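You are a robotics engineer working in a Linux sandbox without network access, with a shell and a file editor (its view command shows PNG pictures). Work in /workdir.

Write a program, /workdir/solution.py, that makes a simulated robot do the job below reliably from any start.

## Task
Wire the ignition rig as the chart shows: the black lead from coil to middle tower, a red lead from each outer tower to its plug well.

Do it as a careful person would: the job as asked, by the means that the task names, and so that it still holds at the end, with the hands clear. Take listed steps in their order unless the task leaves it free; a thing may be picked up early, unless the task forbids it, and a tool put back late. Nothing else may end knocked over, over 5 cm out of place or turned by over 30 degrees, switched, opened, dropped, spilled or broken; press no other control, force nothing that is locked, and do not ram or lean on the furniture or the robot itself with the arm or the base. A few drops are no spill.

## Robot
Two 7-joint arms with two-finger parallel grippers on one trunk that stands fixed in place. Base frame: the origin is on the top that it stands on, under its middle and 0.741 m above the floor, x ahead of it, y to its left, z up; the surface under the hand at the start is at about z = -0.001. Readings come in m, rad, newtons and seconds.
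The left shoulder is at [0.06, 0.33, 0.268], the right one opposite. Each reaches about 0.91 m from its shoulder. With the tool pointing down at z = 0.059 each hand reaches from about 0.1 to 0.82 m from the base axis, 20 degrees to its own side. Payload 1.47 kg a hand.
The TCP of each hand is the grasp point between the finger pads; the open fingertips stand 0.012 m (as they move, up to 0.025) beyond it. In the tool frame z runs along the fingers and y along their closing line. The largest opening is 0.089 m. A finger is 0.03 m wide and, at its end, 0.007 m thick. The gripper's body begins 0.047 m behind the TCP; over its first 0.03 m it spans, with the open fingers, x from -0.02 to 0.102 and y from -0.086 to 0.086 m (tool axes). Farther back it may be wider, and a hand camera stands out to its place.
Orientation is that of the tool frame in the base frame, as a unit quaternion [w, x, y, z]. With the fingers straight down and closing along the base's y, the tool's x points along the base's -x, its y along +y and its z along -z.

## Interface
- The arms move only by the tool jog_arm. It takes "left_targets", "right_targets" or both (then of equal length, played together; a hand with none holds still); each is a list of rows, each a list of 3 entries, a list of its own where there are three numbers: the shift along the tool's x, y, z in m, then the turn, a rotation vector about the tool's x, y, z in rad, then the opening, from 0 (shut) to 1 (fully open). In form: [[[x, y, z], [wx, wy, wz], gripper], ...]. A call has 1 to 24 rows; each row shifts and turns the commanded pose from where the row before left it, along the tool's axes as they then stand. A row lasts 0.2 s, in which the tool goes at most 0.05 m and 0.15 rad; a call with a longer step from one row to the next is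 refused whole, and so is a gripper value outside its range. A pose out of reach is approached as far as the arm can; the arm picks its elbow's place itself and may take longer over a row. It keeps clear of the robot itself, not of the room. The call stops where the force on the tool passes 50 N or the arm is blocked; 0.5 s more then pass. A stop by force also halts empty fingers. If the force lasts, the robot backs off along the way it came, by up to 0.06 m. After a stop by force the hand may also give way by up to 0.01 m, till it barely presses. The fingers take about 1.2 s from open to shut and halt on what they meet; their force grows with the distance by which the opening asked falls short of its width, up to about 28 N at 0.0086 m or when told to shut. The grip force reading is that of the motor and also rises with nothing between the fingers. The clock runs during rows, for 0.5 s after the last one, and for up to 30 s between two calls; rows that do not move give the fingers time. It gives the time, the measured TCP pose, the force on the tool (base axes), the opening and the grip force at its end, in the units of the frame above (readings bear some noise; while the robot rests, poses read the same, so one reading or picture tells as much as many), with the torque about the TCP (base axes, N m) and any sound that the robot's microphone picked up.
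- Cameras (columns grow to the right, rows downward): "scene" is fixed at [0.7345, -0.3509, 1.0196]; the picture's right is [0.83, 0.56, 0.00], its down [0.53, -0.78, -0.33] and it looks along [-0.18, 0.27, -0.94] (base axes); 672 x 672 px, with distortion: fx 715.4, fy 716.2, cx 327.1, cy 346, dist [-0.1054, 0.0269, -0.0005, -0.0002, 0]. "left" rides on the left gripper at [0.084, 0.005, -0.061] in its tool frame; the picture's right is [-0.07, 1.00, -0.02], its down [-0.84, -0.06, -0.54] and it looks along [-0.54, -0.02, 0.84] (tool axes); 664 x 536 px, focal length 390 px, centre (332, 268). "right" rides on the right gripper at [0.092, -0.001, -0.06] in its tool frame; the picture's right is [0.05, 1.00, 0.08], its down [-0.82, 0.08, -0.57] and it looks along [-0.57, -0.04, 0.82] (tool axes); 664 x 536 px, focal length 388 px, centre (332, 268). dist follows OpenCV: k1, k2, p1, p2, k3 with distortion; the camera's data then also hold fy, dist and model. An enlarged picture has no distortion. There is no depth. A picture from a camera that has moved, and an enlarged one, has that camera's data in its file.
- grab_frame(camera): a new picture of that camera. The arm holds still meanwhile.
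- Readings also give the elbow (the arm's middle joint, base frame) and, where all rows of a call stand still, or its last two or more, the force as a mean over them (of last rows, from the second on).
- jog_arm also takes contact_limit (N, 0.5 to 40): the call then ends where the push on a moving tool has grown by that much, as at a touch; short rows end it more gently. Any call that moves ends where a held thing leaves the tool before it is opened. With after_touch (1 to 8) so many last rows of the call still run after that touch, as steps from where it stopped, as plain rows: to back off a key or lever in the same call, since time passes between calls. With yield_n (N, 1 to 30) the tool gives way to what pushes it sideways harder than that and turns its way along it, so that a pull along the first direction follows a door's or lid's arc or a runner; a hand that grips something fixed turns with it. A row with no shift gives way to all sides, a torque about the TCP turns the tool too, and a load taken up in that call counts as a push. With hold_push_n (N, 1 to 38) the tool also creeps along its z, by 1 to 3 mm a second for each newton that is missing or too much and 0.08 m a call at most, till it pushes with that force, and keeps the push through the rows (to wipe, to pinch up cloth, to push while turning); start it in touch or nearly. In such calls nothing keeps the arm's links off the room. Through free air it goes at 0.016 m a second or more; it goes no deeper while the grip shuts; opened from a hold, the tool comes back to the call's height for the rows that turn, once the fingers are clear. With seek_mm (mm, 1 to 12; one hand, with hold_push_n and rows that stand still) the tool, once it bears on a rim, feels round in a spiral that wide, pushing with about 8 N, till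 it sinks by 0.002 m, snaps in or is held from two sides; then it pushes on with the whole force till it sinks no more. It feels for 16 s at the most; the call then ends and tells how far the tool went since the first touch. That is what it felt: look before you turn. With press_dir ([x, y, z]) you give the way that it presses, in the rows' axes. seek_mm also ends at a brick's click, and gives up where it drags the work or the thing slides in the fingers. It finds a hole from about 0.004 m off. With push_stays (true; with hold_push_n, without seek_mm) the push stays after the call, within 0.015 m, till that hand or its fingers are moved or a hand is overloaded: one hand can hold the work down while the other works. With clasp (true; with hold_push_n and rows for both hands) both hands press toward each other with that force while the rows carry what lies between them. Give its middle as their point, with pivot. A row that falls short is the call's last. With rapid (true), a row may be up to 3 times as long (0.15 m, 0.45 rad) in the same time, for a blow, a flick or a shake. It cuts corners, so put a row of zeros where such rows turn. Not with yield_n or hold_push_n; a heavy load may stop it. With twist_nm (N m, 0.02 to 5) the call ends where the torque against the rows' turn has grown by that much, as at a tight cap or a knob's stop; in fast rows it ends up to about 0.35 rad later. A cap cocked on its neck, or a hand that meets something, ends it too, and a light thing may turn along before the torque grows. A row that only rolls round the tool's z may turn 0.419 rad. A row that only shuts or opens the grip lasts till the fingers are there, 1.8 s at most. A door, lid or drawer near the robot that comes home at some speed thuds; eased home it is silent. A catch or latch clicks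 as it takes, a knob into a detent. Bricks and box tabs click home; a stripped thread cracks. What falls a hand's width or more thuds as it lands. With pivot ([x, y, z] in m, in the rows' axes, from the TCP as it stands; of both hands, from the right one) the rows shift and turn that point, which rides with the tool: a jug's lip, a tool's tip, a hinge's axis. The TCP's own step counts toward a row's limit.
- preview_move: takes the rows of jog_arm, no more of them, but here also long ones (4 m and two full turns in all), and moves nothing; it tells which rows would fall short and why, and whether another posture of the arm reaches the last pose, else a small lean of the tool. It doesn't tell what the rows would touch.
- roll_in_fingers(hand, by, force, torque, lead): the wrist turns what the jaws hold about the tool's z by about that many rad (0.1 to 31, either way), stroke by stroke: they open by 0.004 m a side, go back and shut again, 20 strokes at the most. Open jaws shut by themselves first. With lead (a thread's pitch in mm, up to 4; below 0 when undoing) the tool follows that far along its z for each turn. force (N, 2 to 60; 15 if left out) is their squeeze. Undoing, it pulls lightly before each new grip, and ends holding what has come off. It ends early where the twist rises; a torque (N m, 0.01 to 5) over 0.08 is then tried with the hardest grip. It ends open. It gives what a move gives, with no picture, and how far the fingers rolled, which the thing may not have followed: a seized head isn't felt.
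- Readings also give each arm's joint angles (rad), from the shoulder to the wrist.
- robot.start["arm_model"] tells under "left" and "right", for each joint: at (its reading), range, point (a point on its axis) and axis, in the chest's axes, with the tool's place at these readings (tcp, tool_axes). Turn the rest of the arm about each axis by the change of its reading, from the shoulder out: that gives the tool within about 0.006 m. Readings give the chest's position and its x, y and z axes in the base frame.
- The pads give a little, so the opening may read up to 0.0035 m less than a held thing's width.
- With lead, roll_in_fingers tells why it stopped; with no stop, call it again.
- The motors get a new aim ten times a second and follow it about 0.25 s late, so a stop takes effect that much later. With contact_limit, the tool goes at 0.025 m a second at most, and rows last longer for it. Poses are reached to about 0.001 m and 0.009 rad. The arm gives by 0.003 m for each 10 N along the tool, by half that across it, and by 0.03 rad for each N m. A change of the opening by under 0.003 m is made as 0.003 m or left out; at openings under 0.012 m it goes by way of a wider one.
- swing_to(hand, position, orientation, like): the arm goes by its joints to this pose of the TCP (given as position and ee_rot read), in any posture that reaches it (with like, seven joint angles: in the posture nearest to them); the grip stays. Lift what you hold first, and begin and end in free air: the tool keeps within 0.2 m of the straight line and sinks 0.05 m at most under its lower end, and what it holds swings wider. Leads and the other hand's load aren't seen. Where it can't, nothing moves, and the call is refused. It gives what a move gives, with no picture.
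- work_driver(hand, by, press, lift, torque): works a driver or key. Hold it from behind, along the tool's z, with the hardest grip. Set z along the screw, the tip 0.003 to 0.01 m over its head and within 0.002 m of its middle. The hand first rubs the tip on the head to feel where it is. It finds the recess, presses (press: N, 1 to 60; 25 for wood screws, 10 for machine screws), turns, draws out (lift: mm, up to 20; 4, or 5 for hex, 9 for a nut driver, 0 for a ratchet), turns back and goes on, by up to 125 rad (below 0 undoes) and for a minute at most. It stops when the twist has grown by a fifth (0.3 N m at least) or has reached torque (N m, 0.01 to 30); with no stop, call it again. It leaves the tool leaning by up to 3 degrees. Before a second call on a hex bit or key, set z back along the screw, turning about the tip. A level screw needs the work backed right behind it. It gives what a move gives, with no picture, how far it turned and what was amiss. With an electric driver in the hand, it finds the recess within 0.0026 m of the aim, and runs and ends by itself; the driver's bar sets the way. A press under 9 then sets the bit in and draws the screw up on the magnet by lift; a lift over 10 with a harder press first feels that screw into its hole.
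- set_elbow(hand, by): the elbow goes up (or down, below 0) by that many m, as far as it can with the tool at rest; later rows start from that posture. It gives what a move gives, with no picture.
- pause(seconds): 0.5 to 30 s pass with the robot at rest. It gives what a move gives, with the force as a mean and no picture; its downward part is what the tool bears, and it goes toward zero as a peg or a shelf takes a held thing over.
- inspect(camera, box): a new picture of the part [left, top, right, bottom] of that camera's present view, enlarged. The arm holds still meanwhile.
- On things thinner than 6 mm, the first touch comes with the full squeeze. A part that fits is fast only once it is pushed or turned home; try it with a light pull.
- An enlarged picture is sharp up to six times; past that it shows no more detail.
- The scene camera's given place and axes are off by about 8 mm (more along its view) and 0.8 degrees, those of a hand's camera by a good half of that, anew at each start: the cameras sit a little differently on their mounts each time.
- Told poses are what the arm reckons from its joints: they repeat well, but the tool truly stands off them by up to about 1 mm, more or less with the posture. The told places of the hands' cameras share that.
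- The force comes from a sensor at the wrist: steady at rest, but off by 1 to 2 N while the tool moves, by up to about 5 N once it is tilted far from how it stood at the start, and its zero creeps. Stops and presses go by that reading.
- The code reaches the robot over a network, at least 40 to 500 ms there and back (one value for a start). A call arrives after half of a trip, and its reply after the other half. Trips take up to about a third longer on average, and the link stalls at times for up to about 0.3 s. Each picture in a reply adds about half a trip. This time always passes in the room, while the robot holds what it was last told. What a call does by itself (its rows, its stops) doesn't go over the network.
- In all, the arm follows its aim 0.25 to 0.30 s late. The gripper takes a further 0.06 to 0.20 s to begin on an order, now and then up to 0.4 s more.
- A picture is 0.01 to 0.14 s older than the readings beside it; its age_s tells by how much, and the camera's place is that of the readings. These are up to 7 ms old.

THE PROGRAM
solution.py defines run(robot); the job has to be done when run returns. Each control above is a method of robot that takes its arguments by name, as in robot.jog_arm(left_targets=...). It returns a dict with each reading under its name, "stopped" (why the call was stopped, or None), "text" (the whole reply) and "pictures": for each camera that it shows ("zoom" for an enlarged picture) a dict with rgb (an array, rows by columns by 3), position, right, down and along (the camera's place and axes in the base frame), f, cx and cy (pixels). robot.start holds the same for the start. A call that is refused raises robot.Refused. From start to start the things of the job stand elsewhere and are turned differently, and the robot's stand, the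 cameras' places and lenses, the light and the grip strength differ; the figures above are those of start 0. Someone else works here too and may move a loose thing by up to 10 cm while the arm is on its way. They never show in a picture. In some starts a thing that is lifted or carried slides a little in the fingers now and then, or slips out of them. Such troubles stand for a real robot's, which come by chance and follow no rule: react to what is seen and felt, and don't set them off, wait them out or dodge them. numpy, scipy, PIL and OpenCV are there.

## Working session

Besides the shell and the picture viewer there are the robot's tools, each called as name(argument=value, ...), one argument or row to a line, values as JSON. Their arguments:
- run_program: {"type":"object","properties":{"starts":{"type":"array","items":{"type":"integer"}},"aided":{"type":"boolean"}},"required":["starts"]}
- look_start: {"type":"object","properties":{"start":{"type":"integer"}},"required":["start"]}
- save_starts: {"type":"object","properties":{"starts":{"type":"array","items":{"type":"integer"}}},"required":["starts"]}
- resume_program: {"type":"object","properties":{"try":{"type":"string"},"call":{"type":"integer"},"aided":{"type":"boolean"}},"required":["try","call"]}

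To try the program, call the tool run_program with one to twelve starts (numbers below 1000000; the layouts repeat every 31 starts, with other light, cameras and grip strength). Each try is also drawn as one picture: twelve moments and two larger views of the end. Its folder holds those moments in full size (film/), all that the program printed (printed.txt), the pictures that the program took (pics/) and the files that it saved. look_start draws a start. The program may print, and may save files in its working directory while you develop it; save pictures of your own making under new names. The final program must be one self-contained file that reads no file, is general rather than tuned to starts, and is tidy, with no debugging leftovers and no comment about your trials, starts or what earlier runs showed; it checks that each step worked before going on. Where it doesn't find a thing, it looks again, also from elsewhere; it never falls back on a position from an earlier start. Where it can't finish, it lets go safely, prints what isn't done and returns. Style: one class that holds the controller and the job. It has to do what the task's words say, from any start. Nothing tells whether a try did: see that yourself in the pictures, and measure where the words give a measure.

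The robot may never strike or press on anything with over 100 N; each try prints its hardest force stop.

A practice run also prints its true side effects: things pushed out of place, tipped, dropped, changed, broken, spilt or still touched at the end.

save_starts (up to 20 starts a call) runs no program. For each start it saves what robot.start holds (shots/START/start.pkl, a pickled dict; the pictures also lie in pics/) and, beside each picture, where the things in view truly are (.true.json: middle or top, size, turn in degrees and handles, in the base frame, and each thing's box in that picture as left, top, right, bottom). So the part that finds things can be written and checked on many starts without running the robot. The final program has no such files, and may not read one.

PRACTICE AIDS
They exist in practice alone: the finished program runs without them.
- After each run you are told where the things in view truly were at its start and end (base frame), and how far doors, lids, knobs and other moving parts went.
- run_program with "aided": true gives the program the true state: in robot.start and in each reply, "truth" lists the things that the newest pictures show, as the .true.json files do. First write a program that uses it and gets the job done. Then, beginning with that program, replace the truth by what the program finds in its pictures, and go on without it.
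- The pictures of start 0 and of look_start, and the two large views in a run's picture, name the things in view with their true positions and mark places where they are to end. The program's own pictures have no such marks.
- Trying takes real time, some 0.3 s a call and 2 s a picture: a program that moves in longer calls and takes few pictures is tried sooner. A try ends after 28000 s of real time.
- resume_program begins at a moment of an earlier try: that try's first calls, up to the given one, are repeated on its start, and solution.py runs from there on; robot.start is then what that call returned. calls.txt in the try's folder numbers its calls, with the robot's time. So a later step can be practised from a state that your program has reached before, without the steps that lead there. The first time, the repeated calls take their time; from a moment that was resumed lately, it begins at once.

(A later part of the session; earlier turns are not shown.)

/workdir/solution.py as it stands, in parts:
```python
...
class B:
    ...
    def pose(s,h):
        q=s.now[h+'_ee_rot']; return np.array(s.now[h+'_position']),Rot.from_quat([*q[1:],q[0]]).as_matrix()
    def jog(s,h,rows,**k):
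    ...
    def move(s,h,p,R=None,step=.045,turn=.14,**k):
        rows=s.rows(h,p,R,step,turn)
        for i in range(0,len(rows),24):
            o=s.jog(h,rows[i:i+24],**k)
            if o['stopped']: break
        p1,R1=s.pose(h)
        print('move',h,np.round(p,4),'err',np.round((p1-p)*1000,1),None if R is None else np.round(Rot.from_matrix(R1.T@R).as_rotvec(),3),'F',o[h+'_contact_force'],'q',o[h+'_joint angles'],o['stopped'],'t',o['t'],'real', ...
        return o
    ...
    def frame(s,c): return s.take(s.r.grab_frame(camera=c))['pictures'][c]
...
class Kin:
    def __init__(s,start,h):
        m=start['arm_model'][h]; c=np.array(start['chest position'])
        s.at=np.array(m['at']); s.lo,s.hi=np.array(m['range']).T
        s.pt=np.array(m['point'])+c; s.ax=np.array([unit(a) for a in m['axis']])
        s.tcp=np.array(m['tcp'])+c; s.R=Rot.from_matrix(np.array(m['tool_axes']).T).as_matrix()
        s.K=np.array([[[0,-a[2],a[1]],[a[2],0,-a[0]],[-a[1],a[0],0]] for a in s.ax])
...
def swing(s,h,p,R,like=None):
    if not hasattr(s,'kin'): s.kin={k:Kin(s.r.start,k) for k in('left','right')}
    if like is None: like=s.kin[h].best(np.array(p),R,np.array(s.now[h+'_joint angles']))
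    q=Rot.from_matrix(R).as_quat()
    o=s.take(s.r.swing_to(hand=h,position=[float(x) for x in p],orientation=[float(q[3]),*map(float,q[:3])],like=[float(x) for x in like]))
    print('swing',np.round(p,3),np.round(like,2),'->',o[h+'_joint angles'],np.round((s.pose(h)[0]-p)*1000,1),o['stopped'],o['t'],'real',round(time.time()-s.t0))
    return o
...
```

View /workdir/view/m.png

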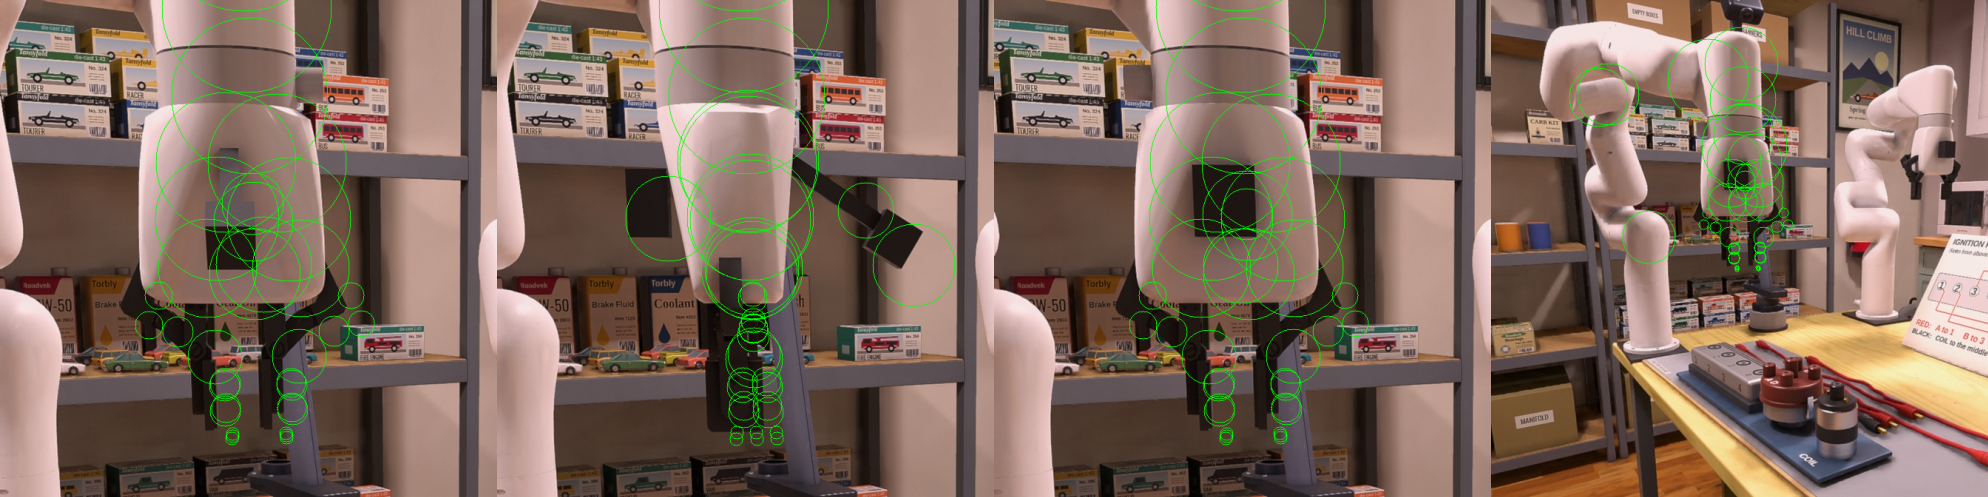

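```bash
cd /workdir; df -h . | tail -1; mkdir -p src; cat > src/00_head.py <<'EOF'
"""Wire the ignition rig: the black lead from coil to middle tower, then the red leads by the chart.

Each boot is found in 3D with a hand camera, gripped with the hand leaning, turned pin down
and pressed home till it clicks. Lengths are in metres, in the base frame unless said otherwise.
"""
import itertools
from types import SimpleNamespace as Record

import cv2
import numpy as np
from scipy.optimize import least_squares, linear_sum_assignment
from scipy.spatial import cKDTree
from scipy.spatial.transform import Rotation

UP = np.array([0.0, 0.0, 1.0])
HANDS = ("left", "right")

# The rig's own frame: origin under its middle on the board, x toward the coil, z up.
SOCKETS = {
    "1": (-0.190, 0.0, 0.062), "2": (-0.130, 0.0, 0.062),
    "3": (-0.070, 0.0, 0.062), "4": (-0.010, 0.0, 0.062),
    "A": (0.061, -0.024, 0.100), "B": (0.061, 0.024, 0.100),
    "C": (0.109, 0.024, 0.100), "D": (0.109, -0.024, 0.100),
    "middle": (0.085, 0.0, 0.110), "coil": (0.195, 0.0, 0.108),
}
RIG_BOXES = [(0.0, 0.240, 0.062, 0.010), (-0.100, 0.123, 0.036, 0.062)]  # x, half x, half y, top
RIG_DRUMS = [(0.085, 0.0, 0.049, 0.083), (0.195, 0.0, 0.027, 0.096)]  # x, y, radius, top

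# A boot is given by the middle of its face and by the axis along which its pin points.
PIN_LENGTH, PIN_RADIUS = 0.014, 0.0033
BARREL_LENGTH, BARREL_RADIUS = 0.026, 0.0085
BOOT_LENGTH, NECK_RADIUS = 0.045, 0.0045
CABLE_RADIUS = 0.0035
CABLE_LENGTH = {"black": 0.265, "red": 0.428}

# The hand, in the tool frame.
OPEN, SHUT = 0.025, 0.0
FULL_OPENING = 0.089
FINGER_WIDTH = 0.030
FINGER_CORNER = np.array([-0.015, 0.0, 0.0247])
HAND_BALLS = np.array(  # x, y, z, radius
    [(x, side * y, z, radius) for side in (-1, 1) for x, y, z, radius in [
        (-0.0125, 0.0165, 0.0222, 0.0035), (0.0, 0.016, 0.021, 0.004),
        (0.0125, 0.0165, 0.0222, 0.0035), (-0.007, 0.018, 0.006, 0.008),
        (0.007, 0.018, 0.006, 0.008), (0.0, 0.018, -0.010, 0.014), (0.0, 0.026, -0.026, 0.014),
        (0.0, 0.044, -0.040, 0.009), (0.0, 0.056, -0.044, 0.008), (-0.008, 0.040, -0.058, 0.012),
        (0.008, 0.040, -0.058, 0.012), (0.0, 0.026, -0.078, 0.028), (0.0, 0.020, -0.102, 0.034),
        (0.0, 0.014, -0.130, 0.039)]]
    + [(0.0, 0.0, -0.068, 0.024), (-0.038, 0.0, -0.102, 0.025), (0.065, 0.0, -0.108, 0.016),
       (0.0, 0.0, -0.165, 0.045), (0.0, 0.0, -0.210, 0.046), (0.0, 0.0, -0.255, 0.052)])
SEED_LOW = np.array([-1.0, -0.6, -0.9, 1.0, -2.8, -1.0, -2.8])  # postures with the elbow up
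SEED_HIGH = np.array([1.4, 0.8, 0.9, 2.6, 2.8, 2.0, 2.8])


def unit(v):
    return v / np.maximum(np.linalg.norm(v, axis=-1, keepdims=True), 1e-12)


def length(v):
    return np.linalg.norm(v, axis=-1)


def turn(rotvec):
    """Rotation matrices for rotation vectors of any batch shape."""
    rotvec = np.asarray(rotvec, float)
    return Rotation.from_rotvec(rotvec.reshape(-1, 3)).as_matrix().reshape(rotvec.shape + (3,))


def turn_between(a, b):
    """The least rotation vector that takes direction a to direction b."""
    axis = np.cross(a, b)
    return unit(axis) * np.arctan2(length(axis), np.sum(a * b, axis=-1))[..., None]


def bearing(v):
    return np.arctan2(v[..., 1], v[..., 0])


def level(angle):
    """Level unit vectors with these bearings."""
    return np.stack([np.cos(angle), np.sin(angle), np.zeros_like(angle)], axis=-1)


class IgnitionJob:
    """The robot's controller and the job. A step that fails raises RuntimeError."""

    def __init__(self, robot):
        self.robot = robot
        self.now = dict(robot.start)
        self.random = np.random.default_rng(0)
        self.hand = "right"
        self.opening = dict.fromkeys(HANDS, FULL_OPENING)
        self.mount, self.mount_error = {}, {}
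        for self.hand in HANDS:
            place, axes = self.pose()
            view = self.as_view(robot.start["pictures"][self.hand])
            self.mount[self.hand] = (axes.T @ (view.origin - place), axes.T @ view.axes)
        self.rig_origin, self.rig_axes = np.zeros(3), np.eye(3)
        self.plugged = {}  # socket -> colour of the boot in it
        self.arches = {}  # first socket of a lead -> points along its cable
        self.loose = []  # boots that are in no socket
        self.chart = np.zeros((0, 3))  # points on the chart and its stand

EOF
cat > src/10_control.py <<'EOF'
    # ---------------------------------------------------------------- moving the arm

    def call(self, control, **arguments):
        reply = getattr(self.robot, control)(**arguments)
        self.now.update(reply)
        return reply

    def reading(self, name):
        return np.array(self.now[f"{self.hand}_{name}"], float)

    def pose(self):
        quaternion = np.roll(self.reading("ee_rot"), -1)
        return self.reading("position"), Rotation.from_quat(quaternion).as_matrix()

    def jog(self, steps, **options):
        """Send (shift, turn) steps in the tool's axes, with the opening that is set."""
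        grip = self.opening[self.hand] / FULL_OPENING
        rows = [[[*map(float, shift)], [*map(float, spin)], grip] for shift, spin in steps]
        for first in range(0, len(rows), 24):
            part = {f"{self.hand}_targets": rows[first:first + 24]}
            reply = self.call("jog_arm", **part, **options)
            if reply["stopped"]:
                break
        return reply

    def hold_still(self, rows=1, **options):
        return self.jog([(np.zeros(3), np.zeros(3))] * rows, **options)

    def set_grip(self, opening):
        self.opening[self.hand] = opening
        self.hold_still()

    def follow(self, poses, pace=0.04, **options):
        """Go through the poses on straight lines; tell whether the last one was reached."""
        place, axes = self.pose()
        steps = []
        for goal, goal_axes in poses:
            spin = Rotation.from_matrix(axes.T @ goal_axes).as_rotvec()
            count = int(max(length(goal - place) / pace, length(spin) / 0.145)) + 1
            steps += [((axes @ turn(spin * k / count)).T @ (goal - place) / count, spin / count)
                      for k in range(count)]
            place, axes = goal, goal_axes
        reply = self.jog(steps + [(np.zeros(3), np.zeros(3))], **options)
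        return not reply["stopped"] and length(self.pose()[0] - place) < 0.006

    def raised(self, joints, height):
        """The pose and posture after rising to a height, drawn in a little toward the shoulder."""
        places, axes, pivots, _ = self.forward(joints[None])
        rise = max(0.0, height - places[0, 2])
        inward = (pivots[0, 0] - places[0]) * [1, 1, 0]
        path = places[0] + np.linspace(0, rise, 6)[:, None] * (UP + 0.6 * inward)
        postures, miss = self.track(joints[None], path[None], np.tile(axes, (1, 6, 1, 1)))
        return Record(pose=(path[-1], axes[0]), postures=postures[0], rise=rise, miss=miss.max())

    def travel(self, joints):
        """Swing through free air to a posture, going as high as it takes to clear the room."""
        routes = []
        for height in (0.0, 0.30, 0.38, 0.46):
            start = self.raised(self.reading("joint angles"), height)
            end = self.raised(joints, height)
            swing = np.linspace(start.postures[-1], end.postures[-1], 25)
            postures = np.vstack([start.postures, swing, end.postures])
            hard, soft = self.posture_clearance(postures)
            cost = (height + 100 * (start.miss + end.miss) + 40 * np.maximum(0.04 - hard, 0).sum()
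                    + 10 * np.maximum(0.03 - soft, 0).sum())
            routes.append((cost, start, end))
        for _, start, end in sorted(routes, key=lambda route: route[0]):
            if start.rise and not self.follow([start.pose]):
                continue
            place, axes = end.pose
            try:
                reply = self.call(
                    "swing_to", hand=self.hand, position=place.tolist(),
                    orientation=np.roll(Rotation.from_matrix(axes).as_quat(), 1).tolist(),
                    like=end.postures[-1].tolist())
            except self.robot.Refused:
                continue
            goal = self.forward(joints[None])[0][0]
            return not reply["stopped"] and self.follow([(goal, axes)])
        return False

    def park(self):
        """Bring the hand up and back to its own shoulder's side."""
        side = 1 if self.hand == "left" else -1
        self.follow([self.raised(self.reading("joint angles"), 0.38).pose])
        place, axes = np.array([0.25, side * 0.30, 0.40]), np.diag([-1.0, 1.0, -1.0])
        spins = turn(np.linspace(0, 2 * np.pi, 8, endpoint=False)[:, None] * UP) @ axes
        joints = self.best_posture(np.tile(place, (8, 1)), spins)
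        return joints is not None and self.travel(joints)

    # ---------------------------------------------------------------- kinematics

    def forward(self, joints):
        """Tool places, tool axes, joint points and joint axes for a batch of postures."""
        model = self.robot.start["arm_model"][self.hand]
        axes, shift = np.tile(np.eye(3), (len(joints), 1, 1)), np.array(self.now["chest position"])
        pivots, hinges = [], []
        for angle, point, hinge in zip((joints - model["at"]).T, np.array(model["point"]),
                                       unit(np.array(model["axis"]))):
            pivots.append(axes @ point + shift)
            hinges.append(axes @ hinge)
            axes = axes @ turn(angle[:, None] * hinge)
            shift = pivots[-1] - axes @ point
        tool = Rotation.from_matrix(np.transpose(model["tool_axes"])).as_matrix()
        return axes @ model["tcp"] + shift, axes @ tool, np.stack(pivots, 1), np.stack(hinges, 1)

    def solve(self, joints, places, axes, rounds):
        """Move postures toward poses with the least joint motion, as the arm itself does."""
        low, high = np.transpose(self.robot.start["arm_model"][self.hand]["range"])
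        for _ in range(rounds):
            at, at_axes, pivots, hinges = self.forward(joints)
            spin = Rotation.from_matrix(axes @ at_axes.transpose(0, 2, 1)).as_rotvec()
            error = np.hstack([places - at, 0.3 * spin])
            jacobian = np.concatenate([np.cross(hinges, at[:, None] - pivots), 0.3 * hinges], 2)
            normal = jacobian.transpose(0, 2, 1) @ jacobian + 1e-4 * np.eye(6)
            step = (jacobian @ np.linalg.solve(normal, error[..., None]))[..., 0]
            step /= np.maximum(1, np.abs(step).max(1, keepdims=True) / 0.5)
            joints = np.clip(joints + step, low + 0.05, high - 0.05)
        return joints, length(error)

    def seek_postures(self, places, axes, seeds):
        """Postures that reach the poses, each with the index of its pose."""
        index = np.repeat(np.arange(len(places)), seeds)
        joints = self.random.uniform(SEED_LOW, SEED_HIGH, (len(index), 7))
        joints[::seeds] = self.reading("joint angles")
        joints, miss = self.solve(joints, places[index], axes[index], 25)
        return joints[miss < 5e-4], index[miss < 5e-4]

    def track(self, joints, places, axes):
        """The postures that the arm takes along each path, and by how much it falls short."""
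        postures, misses = [], []
        for k in range(places.shape[1]):
            joints, miss = self.solve(joints, places[:, k], axes[:, k], 4)
            postures.append(joints)
            misses.append(miss)
        return np.stack(postures, 1), np.stack(misses, 1)

    def strain(self, joints):
        """How ill postures suit the arm: joints near their ends, stretched out, elbow low."""
        low, high = np.transpose(self.robot.start["arm_model"][self.hand]["range"])
        room = np.minimum(joints - low, high - joints)
        elbow = self.forward(joints)[2][:, 3, 2]
        return (40 * (np.maximum(0.4 - room, 0) ** 2).sum(1) + 8 * np.maximum(0.33 - elbow, 0)
                + 15 * np.maximum(0.85 - joints[:, 3], 0) ** 2
                + 0.5 * np.maximum(np.abs(joints[:, 2]) - 1.2, 0))

    def best_posture(self, places, axes, extra=0.0):
        """The handiest clear posture for any one of the poses, or None."""
        joints, index = self.seek_postures(places, axes, 12)
        if not len(joints):
            return None
        hard, soft = self.posture_clearance(joints)
        cost = (self.strain(joints) + 0.25 * length(joints - self.reading("joint angles"))
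                + 60 * np.maximum(0.05 - np.minimum(hard, soft), 0)
                + np.broadcast_to(extra, len(places))[index] + 1000 * (hard < 0.02))
        return joints[cost.argmin()] if cost.min() < 1000 else None

    # ---------------------------------------------------------------- the room

    def from_rig(self, points):
        return np.asarray(points) @ self.rig_axes.T + self.rig_origin

    def to_rig(self, points):
        return (points - self.rig_origin) @ self.rig_axes

    def socket(self, name):
        return self.from_rig(SOCKETS[name])

    def rig_distance(self, points):
        """Signed distance from the rig and the boots that stand in it."""
        x, y, z = np.moveaxis(self.to_rig(points), -1, 0)
        drums = RIG_DRUMS + [(a, b, 0.009, top + BARREL_LENGTH * (name in self.plugged))
                             for name, (a, b, top) in SOCKETS.items()]
        drums += [(*SOCKETS[name][:2], 0.006, SOCKETS[name][2] + BOOT_LENGTH) for name in self.plugged]
        solids = [(np.hypot(x - a, y - b) - radius, z - top) for a, b, radius, top in drums]
        solids += [(np.maximum(abs(x - a) - half_x, abs(y) - half_y), z - top)
                   for a, half_x, half_y, top in RIG_BOXES]
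        return np.min([np.where((beside > 0) & (above > 0), np.hypot(beside, above),
                                np.maximum(beside, above)) for beside, above in solids], axis=0)

    @staticmethod
    def cloud_distance(cloud, points, limit=0.12):
        if not len(cloud):
            return np.full(points.shape[:-1], limit)
        return np.minimum(cKDTree(cloud).query(points, distance_upper_bound=limit)[0], limit)

    def clearance(self, points, radii):
        """Least room between sets of balls and what is rigid, and between them and the cables."""
        trunk = np.hypot(points[..., 0], points[..., 1]) - 0.06
        hard = np.min([self.rig_distance(points), points[..., 2] - self.rig_origin[2], trunk,
                       self.cloud_distance(self.chart, points, 0.16) - 0.02], axis=0)
        soft = self.cloud_distance(np.vstack([np.zeros((0, 3)), *self.arches.values()]), points)
        return (hard - radii).min(-1), (soft - radii).min(-1) - CABLE_RADIUS

    def hand_balls(self, places, axes):
        lens, lens_axes = self.mount[self.hand]
        balls = np.vstack([HAND_BALLS, [*(lens - 0.016 * lens_axes[:, 2]), 0.022]])
        return places[..., None, :] + balls[:, :3] @ np.swapaxes(axes, -1, -2), balls[:, 3]

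    def arm_balls(self, joints):
        pivots = self.forward(joints)[2]
        return np.linspace(pivots[:, 3], pivots[:, 5], 6, axis=1), 0.065

    def posture_clearance(self, joints):
        return np.minimum(self.clearance(*self.hand_balls(*self.forward(joints)[:2])),
                          self.clearance(*self.arm_balls(joints)))

EOF
cat > src/20_camera.py <<'EOF'
    # ---------------------------------------------------------------- cameras

    @staticmethod
    def as_view(picture):
        axes = np.column_stack([picture["right"], picture["down"], picture["along"]])
        return Record(rgb=np.asarray(picture["rgb"]), origin=np.array(picture["position"], float),
                      axes=Rotation.from_matrix(axes).as_matrix(), bend=picture.get("dist"),
                      focal=np.array([picture["f"], picture.get("fy") or picture["f"]]),
                      centre=np.array([picture["cx"], picture["cy"]]) - 0.5)

    @staticmethod
    def corrected(view, error):
        """The view with its camera shifted and turned, in the camera's own axes."""
        return Record(**{**vars(view), "origin": view.origin + view.axes @ error[:3],
                         "axes": view.axes @ turn(error[3:])})

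    @staticmethod
    def project(view, points):
        """Pixels and depths of points; what lies far outside the view lands off the picture."""
        local = (points - view.origin) @ view.axes
        depth = np.maximum(local[..., 2], 1e-4)
        flat = np.clip(local[..., :2] / depth[..., None], -1.5, 1.5)
        if view.bend is not None:
            square = (flat ** 2).sum(-1, keepdims=True)
            flat = flat * (1 + view.bend[0] * square + view.bend[1] * square ** 2)
        return view.centre + view.focal * flat, depth

    @staticmethod
    def rays(view, pixels):
        """Directions through pixels of a view without distortion, scaled to a depth of one."""
        flat = (pixels - view.centre) / view.focal
        return np.concatenate([flat, np.ones_like(flat[..., :1])], -1) @ view.axes.T

    @staticmethod
    def in_picture(view, pixels, margin=0):
        size = np.array(view.rgb.shape[1::-1]) - 1
        return ((pixels >= margin) & (pixels <= size - margin)).all(-1)

    @staticmethod
    def sample(image, pixels):
        """Interpolated values of an image at pixels of any batch shape; zero outside it."""
        flat = pixels.reshape(-1, 2).astype(np.float32)
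        grid = np.vstack([flat, np.zeros((1024 - len(flat) % 1024, 2), np.float32)])
        values = cv2.remap(image, grid.reshape(-1, 1024, 2), None, cv2.INTER_LINEAR)
        return values.reshape(len(grid), -1)[:len(flat)].reshape(pixels.shape[:-1] + image.shape[2:])

    def picture(self, around=None, span=0.1):
        """A view from the hand; with around, one enlarged to about that span round that point."""
        if around is None:
            picture = self.call("grab_frame", camera=self.hand)["pictures"][self.hand]
        else:
            (place, axes), (lens, lens_axes) = self.pose(), self.mount[self.hand]
            whole = self.as_view(self.robot.start["pictures"][self.hand])
            whole.origin, whole.axes = place + axes @ lens, axes @ lens_axes
            pixel, depth = self.project(whole, around)
            size = np.array(whole.rgb.shape[1::-1])
            half = size / 2 * np.clip(span * whole.focal[1] / depth / size[1], 1 / 6, 1)
            pixel = np.clip(pixel, half, size - half)
            box = np.r_[pixel - half, pixel + half].round().astype(int).tolist()
            picture = self.call("inspect", camera=self.hand, box=box)["pictures"]["zoom"]
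        return self.corrected(self.as_view(picture), self.mount_error.get(self.hand, np.zeros(6)))

    def look(self, target, eye):
        """A view of a point from the eye, or from as near to the eye as the arm gets; or None."""
        lens, lens_axes = self.mount[self.hand]
        above_shoulder = self.forward(self.reading("joint angles")[None])[2][0, 0] + [0.3, 0, 0.2]
        places, axes, extra = [], [], []
        for share, roll in itertools.product((0, 0.2, 0.4, 0.7), np.arange(12) * np.pi / 6):
            origin = eye + share * (above_shoulder - eye)
            camera = turn(turn_between(-UP, unit(target - origin))) @ np.diag([1.0, -1.0, -1.0])
            tool = camera @ turn(roll * UP) @ turn([-0.12, 0, 0]) @ lens_axes.T
            places.append(origin - tool @ lens)
            axes.append(tool)
            extra.append(20 * length(origin - eye) + 1 + tool[2, 2])
        for _ in range(2):
            joints = self.best_posture(np.array(places), np.array(axes), np.array(extra))
            if joints is not None and self.travel(joints):
                return self.picture()
        return None

EOF
cat > src/30_rig.py <<'EOF'
    # ---------------------------------------------------------------- finding the rig

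    def spot_rig(self, views):
        """Place the rig roughly, where a red disc lies on a blue plate in the views laid flat."""
        cell = 0.005
        x, y = np.meshgrid(np.arange(0, 1.1, cell), np.arange(-0.8, 0.8, cell))
        plate_plane, cap_plane = (np.dstack([x, y, np.full_like(x, z)]) for z in (0.012, 0.075))
        blue = red = 0
        for view in views:
            r, g, b = cv2.split(np.log(cv2.GaussianBlur(np.float32(view.rgb), (0, 0), 1.2) + 8))
            blue += self.sample(np.clip((b - r - 0.05) / 0.5, 0, 1), self.project(view, plate_plane)[0])
            red += self.sample(np.clip((r - g - abs(g - b) - 0.1) / 0.4, 0, 1),
                               self.project(view, cap_plane)[0])

        def contrast(image, inside, outside):
            kernel = np.float32(inside / inside.sum() - outside / outside.sum())
            return np.maximum(cv2.filter2D(image, -1, kernel, borderType=cv2.BORDER_CONSTANT), 0)

        around = np.dstack(np.meshgrid(*[np.arange(-70, 71) * cell] * 2, [0.0]))
        from_cap, cap_x = length(around), SOCKETS["middle"][0]
        cap = contrast(red, from_cap < 0.044, (from_cap > 0.055) & (from_cap < 0.075))
        best = -1.0
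        for yaw in np.radians(np.arange(0, 360, 2)):
            along, across, _ = np.moveaxis(around @ turn(yaw * UP) + [cap_x, 0, 0], -1, 0)
            plate, cover = (np.maximum(abs(along - a) - half_x, abs(across) - half_y)
                            for a, half_x, half_y, _ in RIG_BOXES)
            score = cap * contrast(blue, (plate < 0) & (cover > 0) & (from_cap > 0.047),
                                   (plate > 0) & (plate < 0.03))
            if score.max() > best:
                best, self.rig_axes = score.max(), turn(yaw * UP)
                middle = np.array([x.flat[score.argmax()], y.flat[score.argmax()], 0.0])
                self.rig_origin = middle - cap_x * self.rig_axes[:, 0]

    def find_holes(self, view, wells):
        """Pixels of what looks like a plug well's dark hole, or like a tower's bright rim."""
        cell, half = 0.0004, 18
        x, y = np.meshgrid(np.arange(-0.26, 0.26, cell), np.arange(-0.09, 0.09, cell))
        plane = self.from_rig(np.dstack([x, y, np.full_like(x, SOCKETS["1" if wells else "A"][2])]))
        pixels = np.float32(self.project(view, plane)[0])
        flat = cv2.GaussianBlur(self.sample(np.float32(view.rgb[..., 1]), pixels), (0, 0), 0.8)
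        radius = np.hypot(*np.mgrid[-half:half + 1, -half:half + 1]) * cell
        pattern = (radius > 0.0037) & (wells | (radius < 0.0047))
        match = cv2.matchTemplate(flat, cv2.GaussianBlur(np.float32(pattern), (0, 0), 1.3),
                                  cv2.TM_CCOEFF_NORMED)
        match = np.pad(match, half)
        holes = []
        for row, col in np.argwhere((match > 0.5) & (match == cv2.dilate(match, np.ones((25, 25))))):
            weight = np.maximum(match[row - 2:row + 3, col - 2:col + 3] - 0.85 * match[row, col], 0)
            holes.append(np.tensordot(weight, pixels[row - 2:row + 3, col - 2:col + 3]) / weight.sum())
        holes = np.reshape(holes, (-1, 2))
        return holes[self.in_picture(view, holes, 12)]

    def match_sockets(self, view):
        """Name the holes in a view by fitting the rig's whole pattern to them."""
        steps = np.arange(-0.04, 0.041, 0.004)
        trials = np.array([*itertools.product(steps, steps, steps[4:-4:2], np.arange(-0.1, 0.101, 0.02))])
        points = np.array([*SOCKETS.values()]) @ turn(trials[:, 3:] * UP) + trials[:, None, :3]
        pixels, depth = self.project(view, self.from_rig(points))
        holes = {wells: self.find_holes(view, wells) for wells in (False, True)}
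        gaps = np.stack([self.cloud_distance(holes[name.isdigit()], pixels[:, k], 100.0)
                         for k, name in enumerate(SOCKETS)], 1) * depth / view.focal[0]
        best = (np.minimum(gaps, 0.006) ** 2).sum(1).argmin()
        return {name: min(holes[name.isdigit()], key=lambda hole: length(hole - pixels[best, k]))
                for k, name in enumerate(SOCKETS) if gaps[best, k] < 0.0045}

    def calibrate(self):
        """Fit the rig's place and the hand camera's seat to the sockets, seen from five sides."""
        self.mount_error.pop(self.hand, None)
        sightings = []

        def residuals(x):
            return np.concatenate([x[4:] * np.repeat([100, 60], 3)] + [
                self.project(self.corrected(view, x[4:]), x[:3] + turn(x[3] * UP) @ SOCKETS[name])[0]
                - pixel for view, name, pixel in sightings])

        for eye in [(0, 0, 0.30), (0.14, 0, 0.22), (0, 0.15, 0.21), (-0.15, 0, 0.21), (0, -0.15, 0.21)]:
            target = self.from_rig((0.02, 0.0, 0.08))
            view = self.look(target, target + eye)
            found = self.match_sockets(view) if view else {}
            if len(found) >= 6:
                sightings += [(view, name, pixel) for name, pixel in found.items()]
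                guess = np.r_[self.rig_origin, bearing(self.rig_axes[:, 0]), np.zeros(6)]
                fit = least_squares(residuals, guess, loss="soft_l1", x_scale=0.01)
                self.rig_origin, self.rig_axes = fit.x[:3], turn(fit.x[3] * UP)
        if len(sightings) < 24 or np.median(np.abs(fit.fun)) > 1.0:
            return False
        self.mount_error[self.hand] = fit.x[4:]
        return True

    def find_rig(self):
        """Find the rig and take the arm on its side for the work; the other one is parked."""
        views = [self.as_view(picture) for picture in self.robot.start["pictures"].values()]
        for reach in (0.45, 0.6, 0.3):
            self.spot_rig(views)
            self.hand, worker = HANDS if self.rig_origin[1] < 0 else HANDS[::-1]
            self.park()
            self.hand = worker
            self.set_grip(OPEN)
            if self.calibrate():
                return
            self.park()
            views = []
            for self.hand, side in zip(HANDS, (0.25, -0.25)):
                views.append(self.look(np.array([reach + 0.1, side, 0.0]), np.array([reach, side, 0.5])))
                self.park()
            views.append(self.as_view(self.call("grab_frame", camera="scene")["pictures"]["scene"]))
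            views = [view for view in views if view]
        raise RuntimeError("the rig was not found")

EOF
cat > dev/harness.py <<'EOF'


# ======================= development harness =======================
import pickle, time
class Dev(IgnitionJob):
    def __init__(self, robot):
        self.log=[]; self.t0=time.time(); self.tag='start'; self.ncall=0; self.states={}
        super().__init__(robot)
    def say(self,*a):
        print(f"[{self.ncall} t={self.now['t']:.0f} r={time.time()-self.t0:.0f} c={time.process_time():.0f}]",*a,flush=True)
    def call(self, control, **k):
        try: o=super().call(control,**k)
        except self.robot.Refused as e:
            self.say('REFUSED',control,e); raise
        self.ncall+=1
        if o.get('stopped') or o.get('heard'): self.say(control,'STOP' if o.get('stopped') else '',o.get('stopped'),'heard',o.get('heard'),'F',self.reading('contact_force'),'at',self.mm(self.to_rig(self.pose()[0])))
        if control=='swing_to' and np.abs(self.reading('joint angles')-k['like']).max()>.35: self.say('SWING DIFFERS',np.round(k['like'],2),self.reading('joint angles'))
        for name,p in (o.get('pictures') or {}).items():
            self.log.append(dict(call=self.ncall,tag=self.tag,name=name,cam=k.get('camera'),pic={a:b for a,b in p.items() if a!='rgb'},truth=o.get('truth'),pose=self.pose(),q=self.reading('joint angles'),width=float(self.reading('grip_width')),state=self.state()))
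        return o
    def mm(self,v): return np.round(np.asarray(v)*1000,1).tolist()
    def state(self):
        return pickle.dumps({k:v for k,v in vars(self).items() if k not in('robot','now','log','t0','tag','ncall','states')})
    def dump(self):
        pickle.dump(self.log,open('log.pkl','wb'))
    def calibrate(self):
        self.tag='calib'; ok=super().calibrate()
        self.say('calib',ok,self.hand,self.mm(self.rig_origin),round(np.degrees(bearing(self.rig_axes[:,0])),2),self.mm(self.mount_error.get(self.hand,0)))
        t=[x for l in self.log for x in (l['truth'] or []) if x['name']=='ignition rig']
        if t: self.say('  rig err',self.mm(self.rig_origin-[*t[0]['centre'][:2],t[0]['foot_top_z'][0]]))
        return ok
    def match_sockets(self,view):
        f=super().match_sockets(view); self.say('sockets',len(f),[n for n in SOCKETS if n not in f],self.reading('joint angles')); return f
EOF
cat > dev/run_calib.py <<'EOF'
def run(robot):
    j=Dev(robot)
    try: j.find_rig()
    finally: j.dump()
EOF
cat src/00_head.py src/10_control.py src/20_camera.py src/30_rig.py dev/harness.py dev/run_calib.py > solution.py; python3 -c "import solution"
```

```text
/dev/vda        252G  1.6G   80G   2% /
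```

run_program(
  starts=[1,2,12,15],
  aided=true,
)

```text
start 1: the program ran to its end; ended at 30 s after 19 calls; force stops 0; side effects: none; picture: runs/010_start1/film.png
truly, at the start (base frame, m): coil lead middle [0.531, -0.166, 0.005]; black lead boot middle [0.371, -0.178, 0.009], turned 97.0 degrees; black lead boot middle [0.69, -0.153, 0.009], turned -89.0 degrees; red plug lead middle [0.444, -0.145, 0.005]; red lead boot middle [0.205, -0.165, 0.009], turned -92.0 degrees; red lead boot middle [0.683, -0.126, 0.009], turned -97.0 degrees; red plug lead middle [0.611, -0.105, 0.005]; red lead boot middle [0.372, -0.124, 0.009], turned -105.0 degrees; red lead boot middle [0.851, -0.085, 0.009], turned 112.0 degrees; red plug lead middle [0.44, -0.092, 0.005]; red lead boot middle [0.2, -0.111, 0.009], turned -92.0 degrees; red lead boot middle [0.679, -0.072, 0.009], turned -97.0 degrees; red plug lead middle [0.607, -0.051, 0.005]; red lead boot middle [0.368, -0.07, 0.009], turned -105.0 degrees; red lead boot middle [0.846, -0.032, 0.009], turned 112.0 degrees; ignition rig middle [0.539, -0.261, 0.057], turned 5.0 degrees
truly, at the end (base frame, m): coil lead middle [0.531, -0.166, 0.005]; black lead boot middle [0.371, -0.178, 0.009], turned 97.0 degrees; black lead boot middle [0.69, -0.153, 0.009], turned -89.0 degrees; red plug lead middle [0.444, -0.145, 0.005]; red lead boot middle [0.205, -0.165, 0.009], turned -92.0 degrees; red lead boot middle [0.683, -0.126, 0.009], turned -97.0 degrees; red plug lead middle [0.611, -0.105, 0.005]; red lead boot middle [0.372, -0.124, 0.009], turned -105.0 degrees; red lead boot middle [0.851, -0.085, 0.009], turned 112.0 degrees; red plug lead middle [0.44, -0.092, 0.005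]; red lead boot middle [0.2, -0.111, 0.009], turned -92.0 degrees; red lead boot middle [0.679, -0.072, 0.009], turned -97.0 degrees; red plug lead middle [0.607, -0.051, 0.005]; red lead boot middle [0.368, -0.07, 0.009], turned -105.0 degrees; red lead boot middle [0.846, -0.032, 0.009], turned 112.0 degrees; ignition rig middle [0.539, -0.261, 0.057], turned 5.0 degrees
[7 t=13 r=15 c=1] sockets 10 [] [ 1.136 -0.375 -1.114  2.138 -0.024  0.899 -1.03 ]
[10 t=17 r=20 c=2] sockets 9 ['coil'] [ 0.705  0.489 -0.764  1.447  0.258  1.489 -0.086]
[13 t=20 r=25 c=2] sockets 10 [] [ 0.798  0.188 -0.508  1.806 -0.14   1.166 -1.237]
[16 t=24 r=31 c=2] sockets 7 ['1', '2', 'coil'] [ 1.049 -0.499 -0.946  2.382 -0.243  0.756 -2.447]
[19 t=29 r=37 c=3] sockets 8 ['4', 'coil'] [ 0.628 -0.326 -0.883  2.47   0.592  0.663 -0.569]
[19 t=29 r=37 c=3] calib True right [538.8, -260.4, 3.1] 4.55 [2.4, -1.1, -4.5, 2.2, 6.0, -6.2]
[19 t=29 r=37 c=3]   rig err [-0.2, 0.6, 2.1]

start 2: the program ran to its end; ended at 28 s after 19 calls; force stops 0; side effects: none; picture: runs/010_start2/film.png
truly, at the start (base frame, m): coil lead middle [0.524, 0.115, 0.012]; black lead boot middle [0.683, 0.102, 0.016], turned -92.0 degrees; black lead boot middle [0.364, 0.128, 0.016], turned 82.0 degrees; red plug lead middle [0.606, 0.081, 0.012]; red lead boot middle [0.846, 0.061, 0.016], turned 79.0 degrees; red lead boot middle [0.367, 0.101, 0.016], turned 74.0 degrees; red plug lead middle [0.435, 0.068, 0.012]; red lead boot middle [0.674, 0.048, 0.016], turned 66.0 degrees; red lead boot middle [0.196, 0.088, 0.016], turned -78.0 degrees; red plug lead middle [0.602, 0.027, 0.012]; red lead boot middle [0.841, 0.007, 0.016], turned 79.0 degrees; red lead boot middle [0.363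, 0.047, 0.016], turned 74.0 degrees; red plug lead middle [0.43, 0.014, 0.012]; red lead boot middle [0.67, -0.006, 0.016], turned 66.0 degrees; red lead boot middle [0.191, 0.034, 0.016], turned -78.0 degrees; ignition rig middle [0.532, 0.21, 0.064], turned 175.0 degrees
truly, at the end (base frame, m): coil lead middle [0.524, 0.115, 0.012]; black lead boot middle [0.683, 0.102, 0.016], turned -92.0 degrees; black lead boot middle [0.364, 0.128, 0.016], turned 82.0 degrees; red plug lead middle [0.606, 0.081, 0.012]; red lead boot middle [0.846, 0.061, 0.016], turned 79.0 degrees; red lead boot middle [0.367, 0.101, 0.016], turned 74.0 degrees; red plug lead middle [0.435, 0.068, 0.012]; red lead boot middle [0.674, 0.048, 0.016], turned 66.0 degrees; red lead boot middle [0.196, 0.088, 0.016], turned -78.0 degrees; red plug lead middle [0.602, 0.027, 0.012]; red lead boot middle [0.841, 0.007, 0.016], turned 79.0 degrees; red lead boot middle [0.363, 0.047, 0.016], turned 74.0 degrees; red plug lead middle [0.43, 0.014, 0.012]; red lead boot middle [0.67, -0.006, 0.016], turned 66.0 degrees; red lead boot middle [0.191, 0.034, 0.016], turned -78.0 degrees; ignition rig middle [0.532, 0.21, 0.064], turned 175.0 degrees
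[7 t=10 r=12 c=1] sockets 10 [] [ 0.405  0.166 -0.476  1.688  0.428  1.527 -2.204]
[10 t=14 r=17 c=2] sockets 8 ['1', 'coil'] [ 0.387  0.483 -0.541  1.41   0.527  1.688 -1.11 ]
[13 t=19 r=23 c=2] sockets 9 ['4'] [ 0.15  -0.297 -0.101  2.337  0.248  0.922  1.051]
[16 t=23 r=29 c=2] sockets 8 ['D', 'coil'] [-0.284 -0.627  0.977  2.546 -0.225  0.785  2.519]
[19 t=28 r=34 c=3] sockets 6 ['1', '2', 'D', 'coil'] [-0.232  0.093  1.1    2.1   -0.827  1.344  1.115]
[19 t=28 r=34 c=3] calib True left [531.5, 210.0, 9.8] 175.32 [1.4, 1.6, -3.5, -9.3, -6.4, -6.9]
[19 t=28 r=34 c=3]   rig err [-0.5, 0.0, 1.8]

start 12: the program ran to its end; ended at 26 s after 19 calls; force stops 0; side effects: none; picture: runs/010_start12/film.png
truly, at the start (base frame, m): coil lead middle [0.539, -0.257, 0.012]; black lead boot middle [0.381, -0.234, 0.016], turned 84.0 degrees; black lead boot middle [0.698, -0.279, 0.016], turned -101.0 degrees; red plug lead middle [0.459, -0.218, 0.011]; red lead boot middle [0.697, -0.252, 0.016], turned -109.0 degrees; red plug lead middle [0.631, -0.215, 0.011]; red lead boot middle [0.393, -0.182, 0.016], turned -117.0 degrees; red lead boot middle [0.869, -0.249, 0.016], turned 99.0 degrees; red plug lead middle [0.467, -0.165, 0.011]; red lead boot middle [0.704, -0.198, 0.016], turned -109.0 degrees; red plug lead middle [0.639, -0.162, 0.011]; red lead boot middle [0.401, -0.128, 0.016], turned -117.0 degrees; red lead boot middle [0.876, -0.195, 0.016], turned 99.0 degrees; ignition rig middle [0.526, -0.352, 0.063], turned -8.0 degrees; ignition chart middle [0.555, 0.213, 0.131], turned -6.0 degrees; ignition board middle [0.536, -0.281, 0.003], turned -8.0 degrees
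truly, at the end (base frame, m): coil lead middle [0.539, -0.257, 0.012]; black lead boot middle [0.381, -0.234, 0.016], turned 84.0 degrees; black lead boot middle [0.698, -0.279, 0.016], turned -101.0 degrees; red plug lead middle [0.459, -0.218, 0.011]; red lead boot middle [0.221, -0.184, 0.016], turned -104.0 degrees; red lead boot middle [0.697, -0.252, 0.016], turned -109.0 degrees; red plug lead middle [0.631, -0.215, 0.011]; red lead boot middle [0.393, -0.182, 0.016], turned -117.0 degrees; red lead boot middle [0.869, -0.249, 0.016], turned 99.0 degrees; red plug lead middle [0.467, -0.165, 0.011]; red lead boot middle [0.229, -0.131, 0.016], turned -104.0 degrees; red lead boot middle [0.704, -0.198, 0.016], turned -109.0 degrees; red plug lead middle [0.639, -0.162, 0.011]; red lead boot middle [0.401, -0.128, 0.016], turned -117.0 degrees; red lead boot middle [0.876, -0.195, 0.016], turned 99.0 degrees; ignition rig middle [0.526, -0.352, 0.063], turned -8.0 degrees
[7 t=10 r=13 c=1] sockets 10 [] [ 0.993 -0.29  -1.218  2.056  0.236  1.075 -1.323]
[10 t=14 r=19 c=2] sockets 8 ['D', 'coil'] [ 0.798  0.49  -1.082  1.578  0.438  1.417 -0.279]
[13 t=18 r=24 c=2] sockets 9 ['1'] [ 0.942  0.106 -0.853  1.89  -0.045  1.222 -1.4  ]
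[16 t=21 r=29 c=2] sockets 6 ['1', '2', 'middle', 'coil'] [ 0.981 -0.578 -1.059  2.29  -0.323  1.011 -2.522]
[19 t=26 r=35 c=3] sockets 8 ['4', 'coil'] [ 0.613 -0.274 -1.124  2.349  0.717  0.864 -0.771]
[19 t=26 r=35 c=3] calib True right [526.1, -351.7, 9.4] -7.88 [-0.5, -0.7, -1.4, -5.0, 16.9, 0.5]
[19 t=26 r=35 c=3]   rig err [0.1, 0.3, 2.4]

start 15: the program ran to its end; ended at 31 s after 19 calls; force stops 0; side effects: none; picture: runs/010_start15/film.png
truly, at the start (base frame, m): coil lead middle [0.563, -0.13, 0.01]; black lead boot middle [0.404, -0.148, 0.014], turned 99.0 degrees; black lead boot middle [0.722, -0.111, 0.014], turned -87.0 degrees; red plug lead middle [0.475, -0.113, 0.01]; red lead boot middle [0.237, -0.14, 0.014], turned -89.0 degrees; red lead boot middle [0.714, -0.084, 0.014], turned -92.0 degrees; red plug lead middle [0.641, -0.066, 0.01]; red lead boot middle [0.403, -0.094, 0.014], turned -107.0 degrees; red lead boot middle [0.879, -0.038, 0.014], turned 113.0 degrees; red plug lead middle [0.469, -0.059, 0.01]; red lead boot middle [0.231, -0.087, 0.014], turned -89.0 degrees; red lead boot middle [0.707, -0.031, 0.014], turned -92.0 degrees; red plug lead middle [0.635, -0.012, 0.01]; red lead boot middle [0.396, -0.04, 0.014], turned -107.0 degrees; red lead boot middle [0.873, 0.016, 0.014], turned 113.0 degrees; ignition rig middle [0.574, -0.225, 0.062], turned 7.0 degrees
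truly, at the end (base frame, m): coil lead middle [0.563, -0.13, 0.01]; black lead boot middle [0.404, -0.148, 0.014], turned 99.0 degrees; black lead boot middle [0.722, -0.111, 0.014], turned -87.0 degrees; red plug lead middle [0.475, -0.113, 0.01]; red lead boot middle [0.237, -0.14, 0.014], turned -89.0 degrees; red lead boot middle [0.714, -0.084, 0.014], turned -92.0 degrees; red plug lead middle [0.641, -0.066, 0.01]; red lead boot middle [0.403, -0.094, 0.014], turned -107.0 degrees; red lead boot middle [0.879, -0.038, 0.014], turned 113.0 degrees; red plug lead middle [0.469, -0.059, 0.01]; red lead boot middle [0.231, -0.087, 0.014], turned -89.0 degrees; red lead boot middle [0.707, -0.031, 0.014], turned -92.0 degrees; red plug lead middle [0.635, -0.012, 0.01]; red lead boot middle [0.396, -0.04, 0.014], turned -107.0 degrees; red lead boot middle [0.873, 0.016, 0.014], turned 113.0 degrees; ignition rig middle [0.574, -0.225, 0.062], turned 7.0 degrees
[7 t=12 r=15 c=1] sockets 10 [] [-0.665  0.7    1.018  1.19  -0.255  1.669 -1.876]
[10 t=17 r=22 c=2] sockets 9 ['coil'] [-0.269  0.738  0.607  0.979 -0.129  1.745 -0.255]
[13 t=21 r=27 c=2] sockets 10 [] [-0.18   0.454  0.738  1.456 -0.51   1.529 -0.983]
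[16 t=26 r=33 c=2] sockets 9 ['1'] [ 0.281 -0.18  -0.164  2.265  0.115  0.747 -2.656]
[19 t=31 r=39 c=3] sockets 6 ['1', '2', '4', 'coil'] [ 0.031  0.061 -0.403  2.201  1.012  1.157 -1.4  ]
[19 t=31 r=39 c=3] calib True right [574.5, -224.8, 8.1] 6.91 [-0.2, 1.6, 1.4, -10.4, -3.4, 4.3]
[19 t=31 r=39 c=3]   rig err [0.5, 0.2, 2.1]
```

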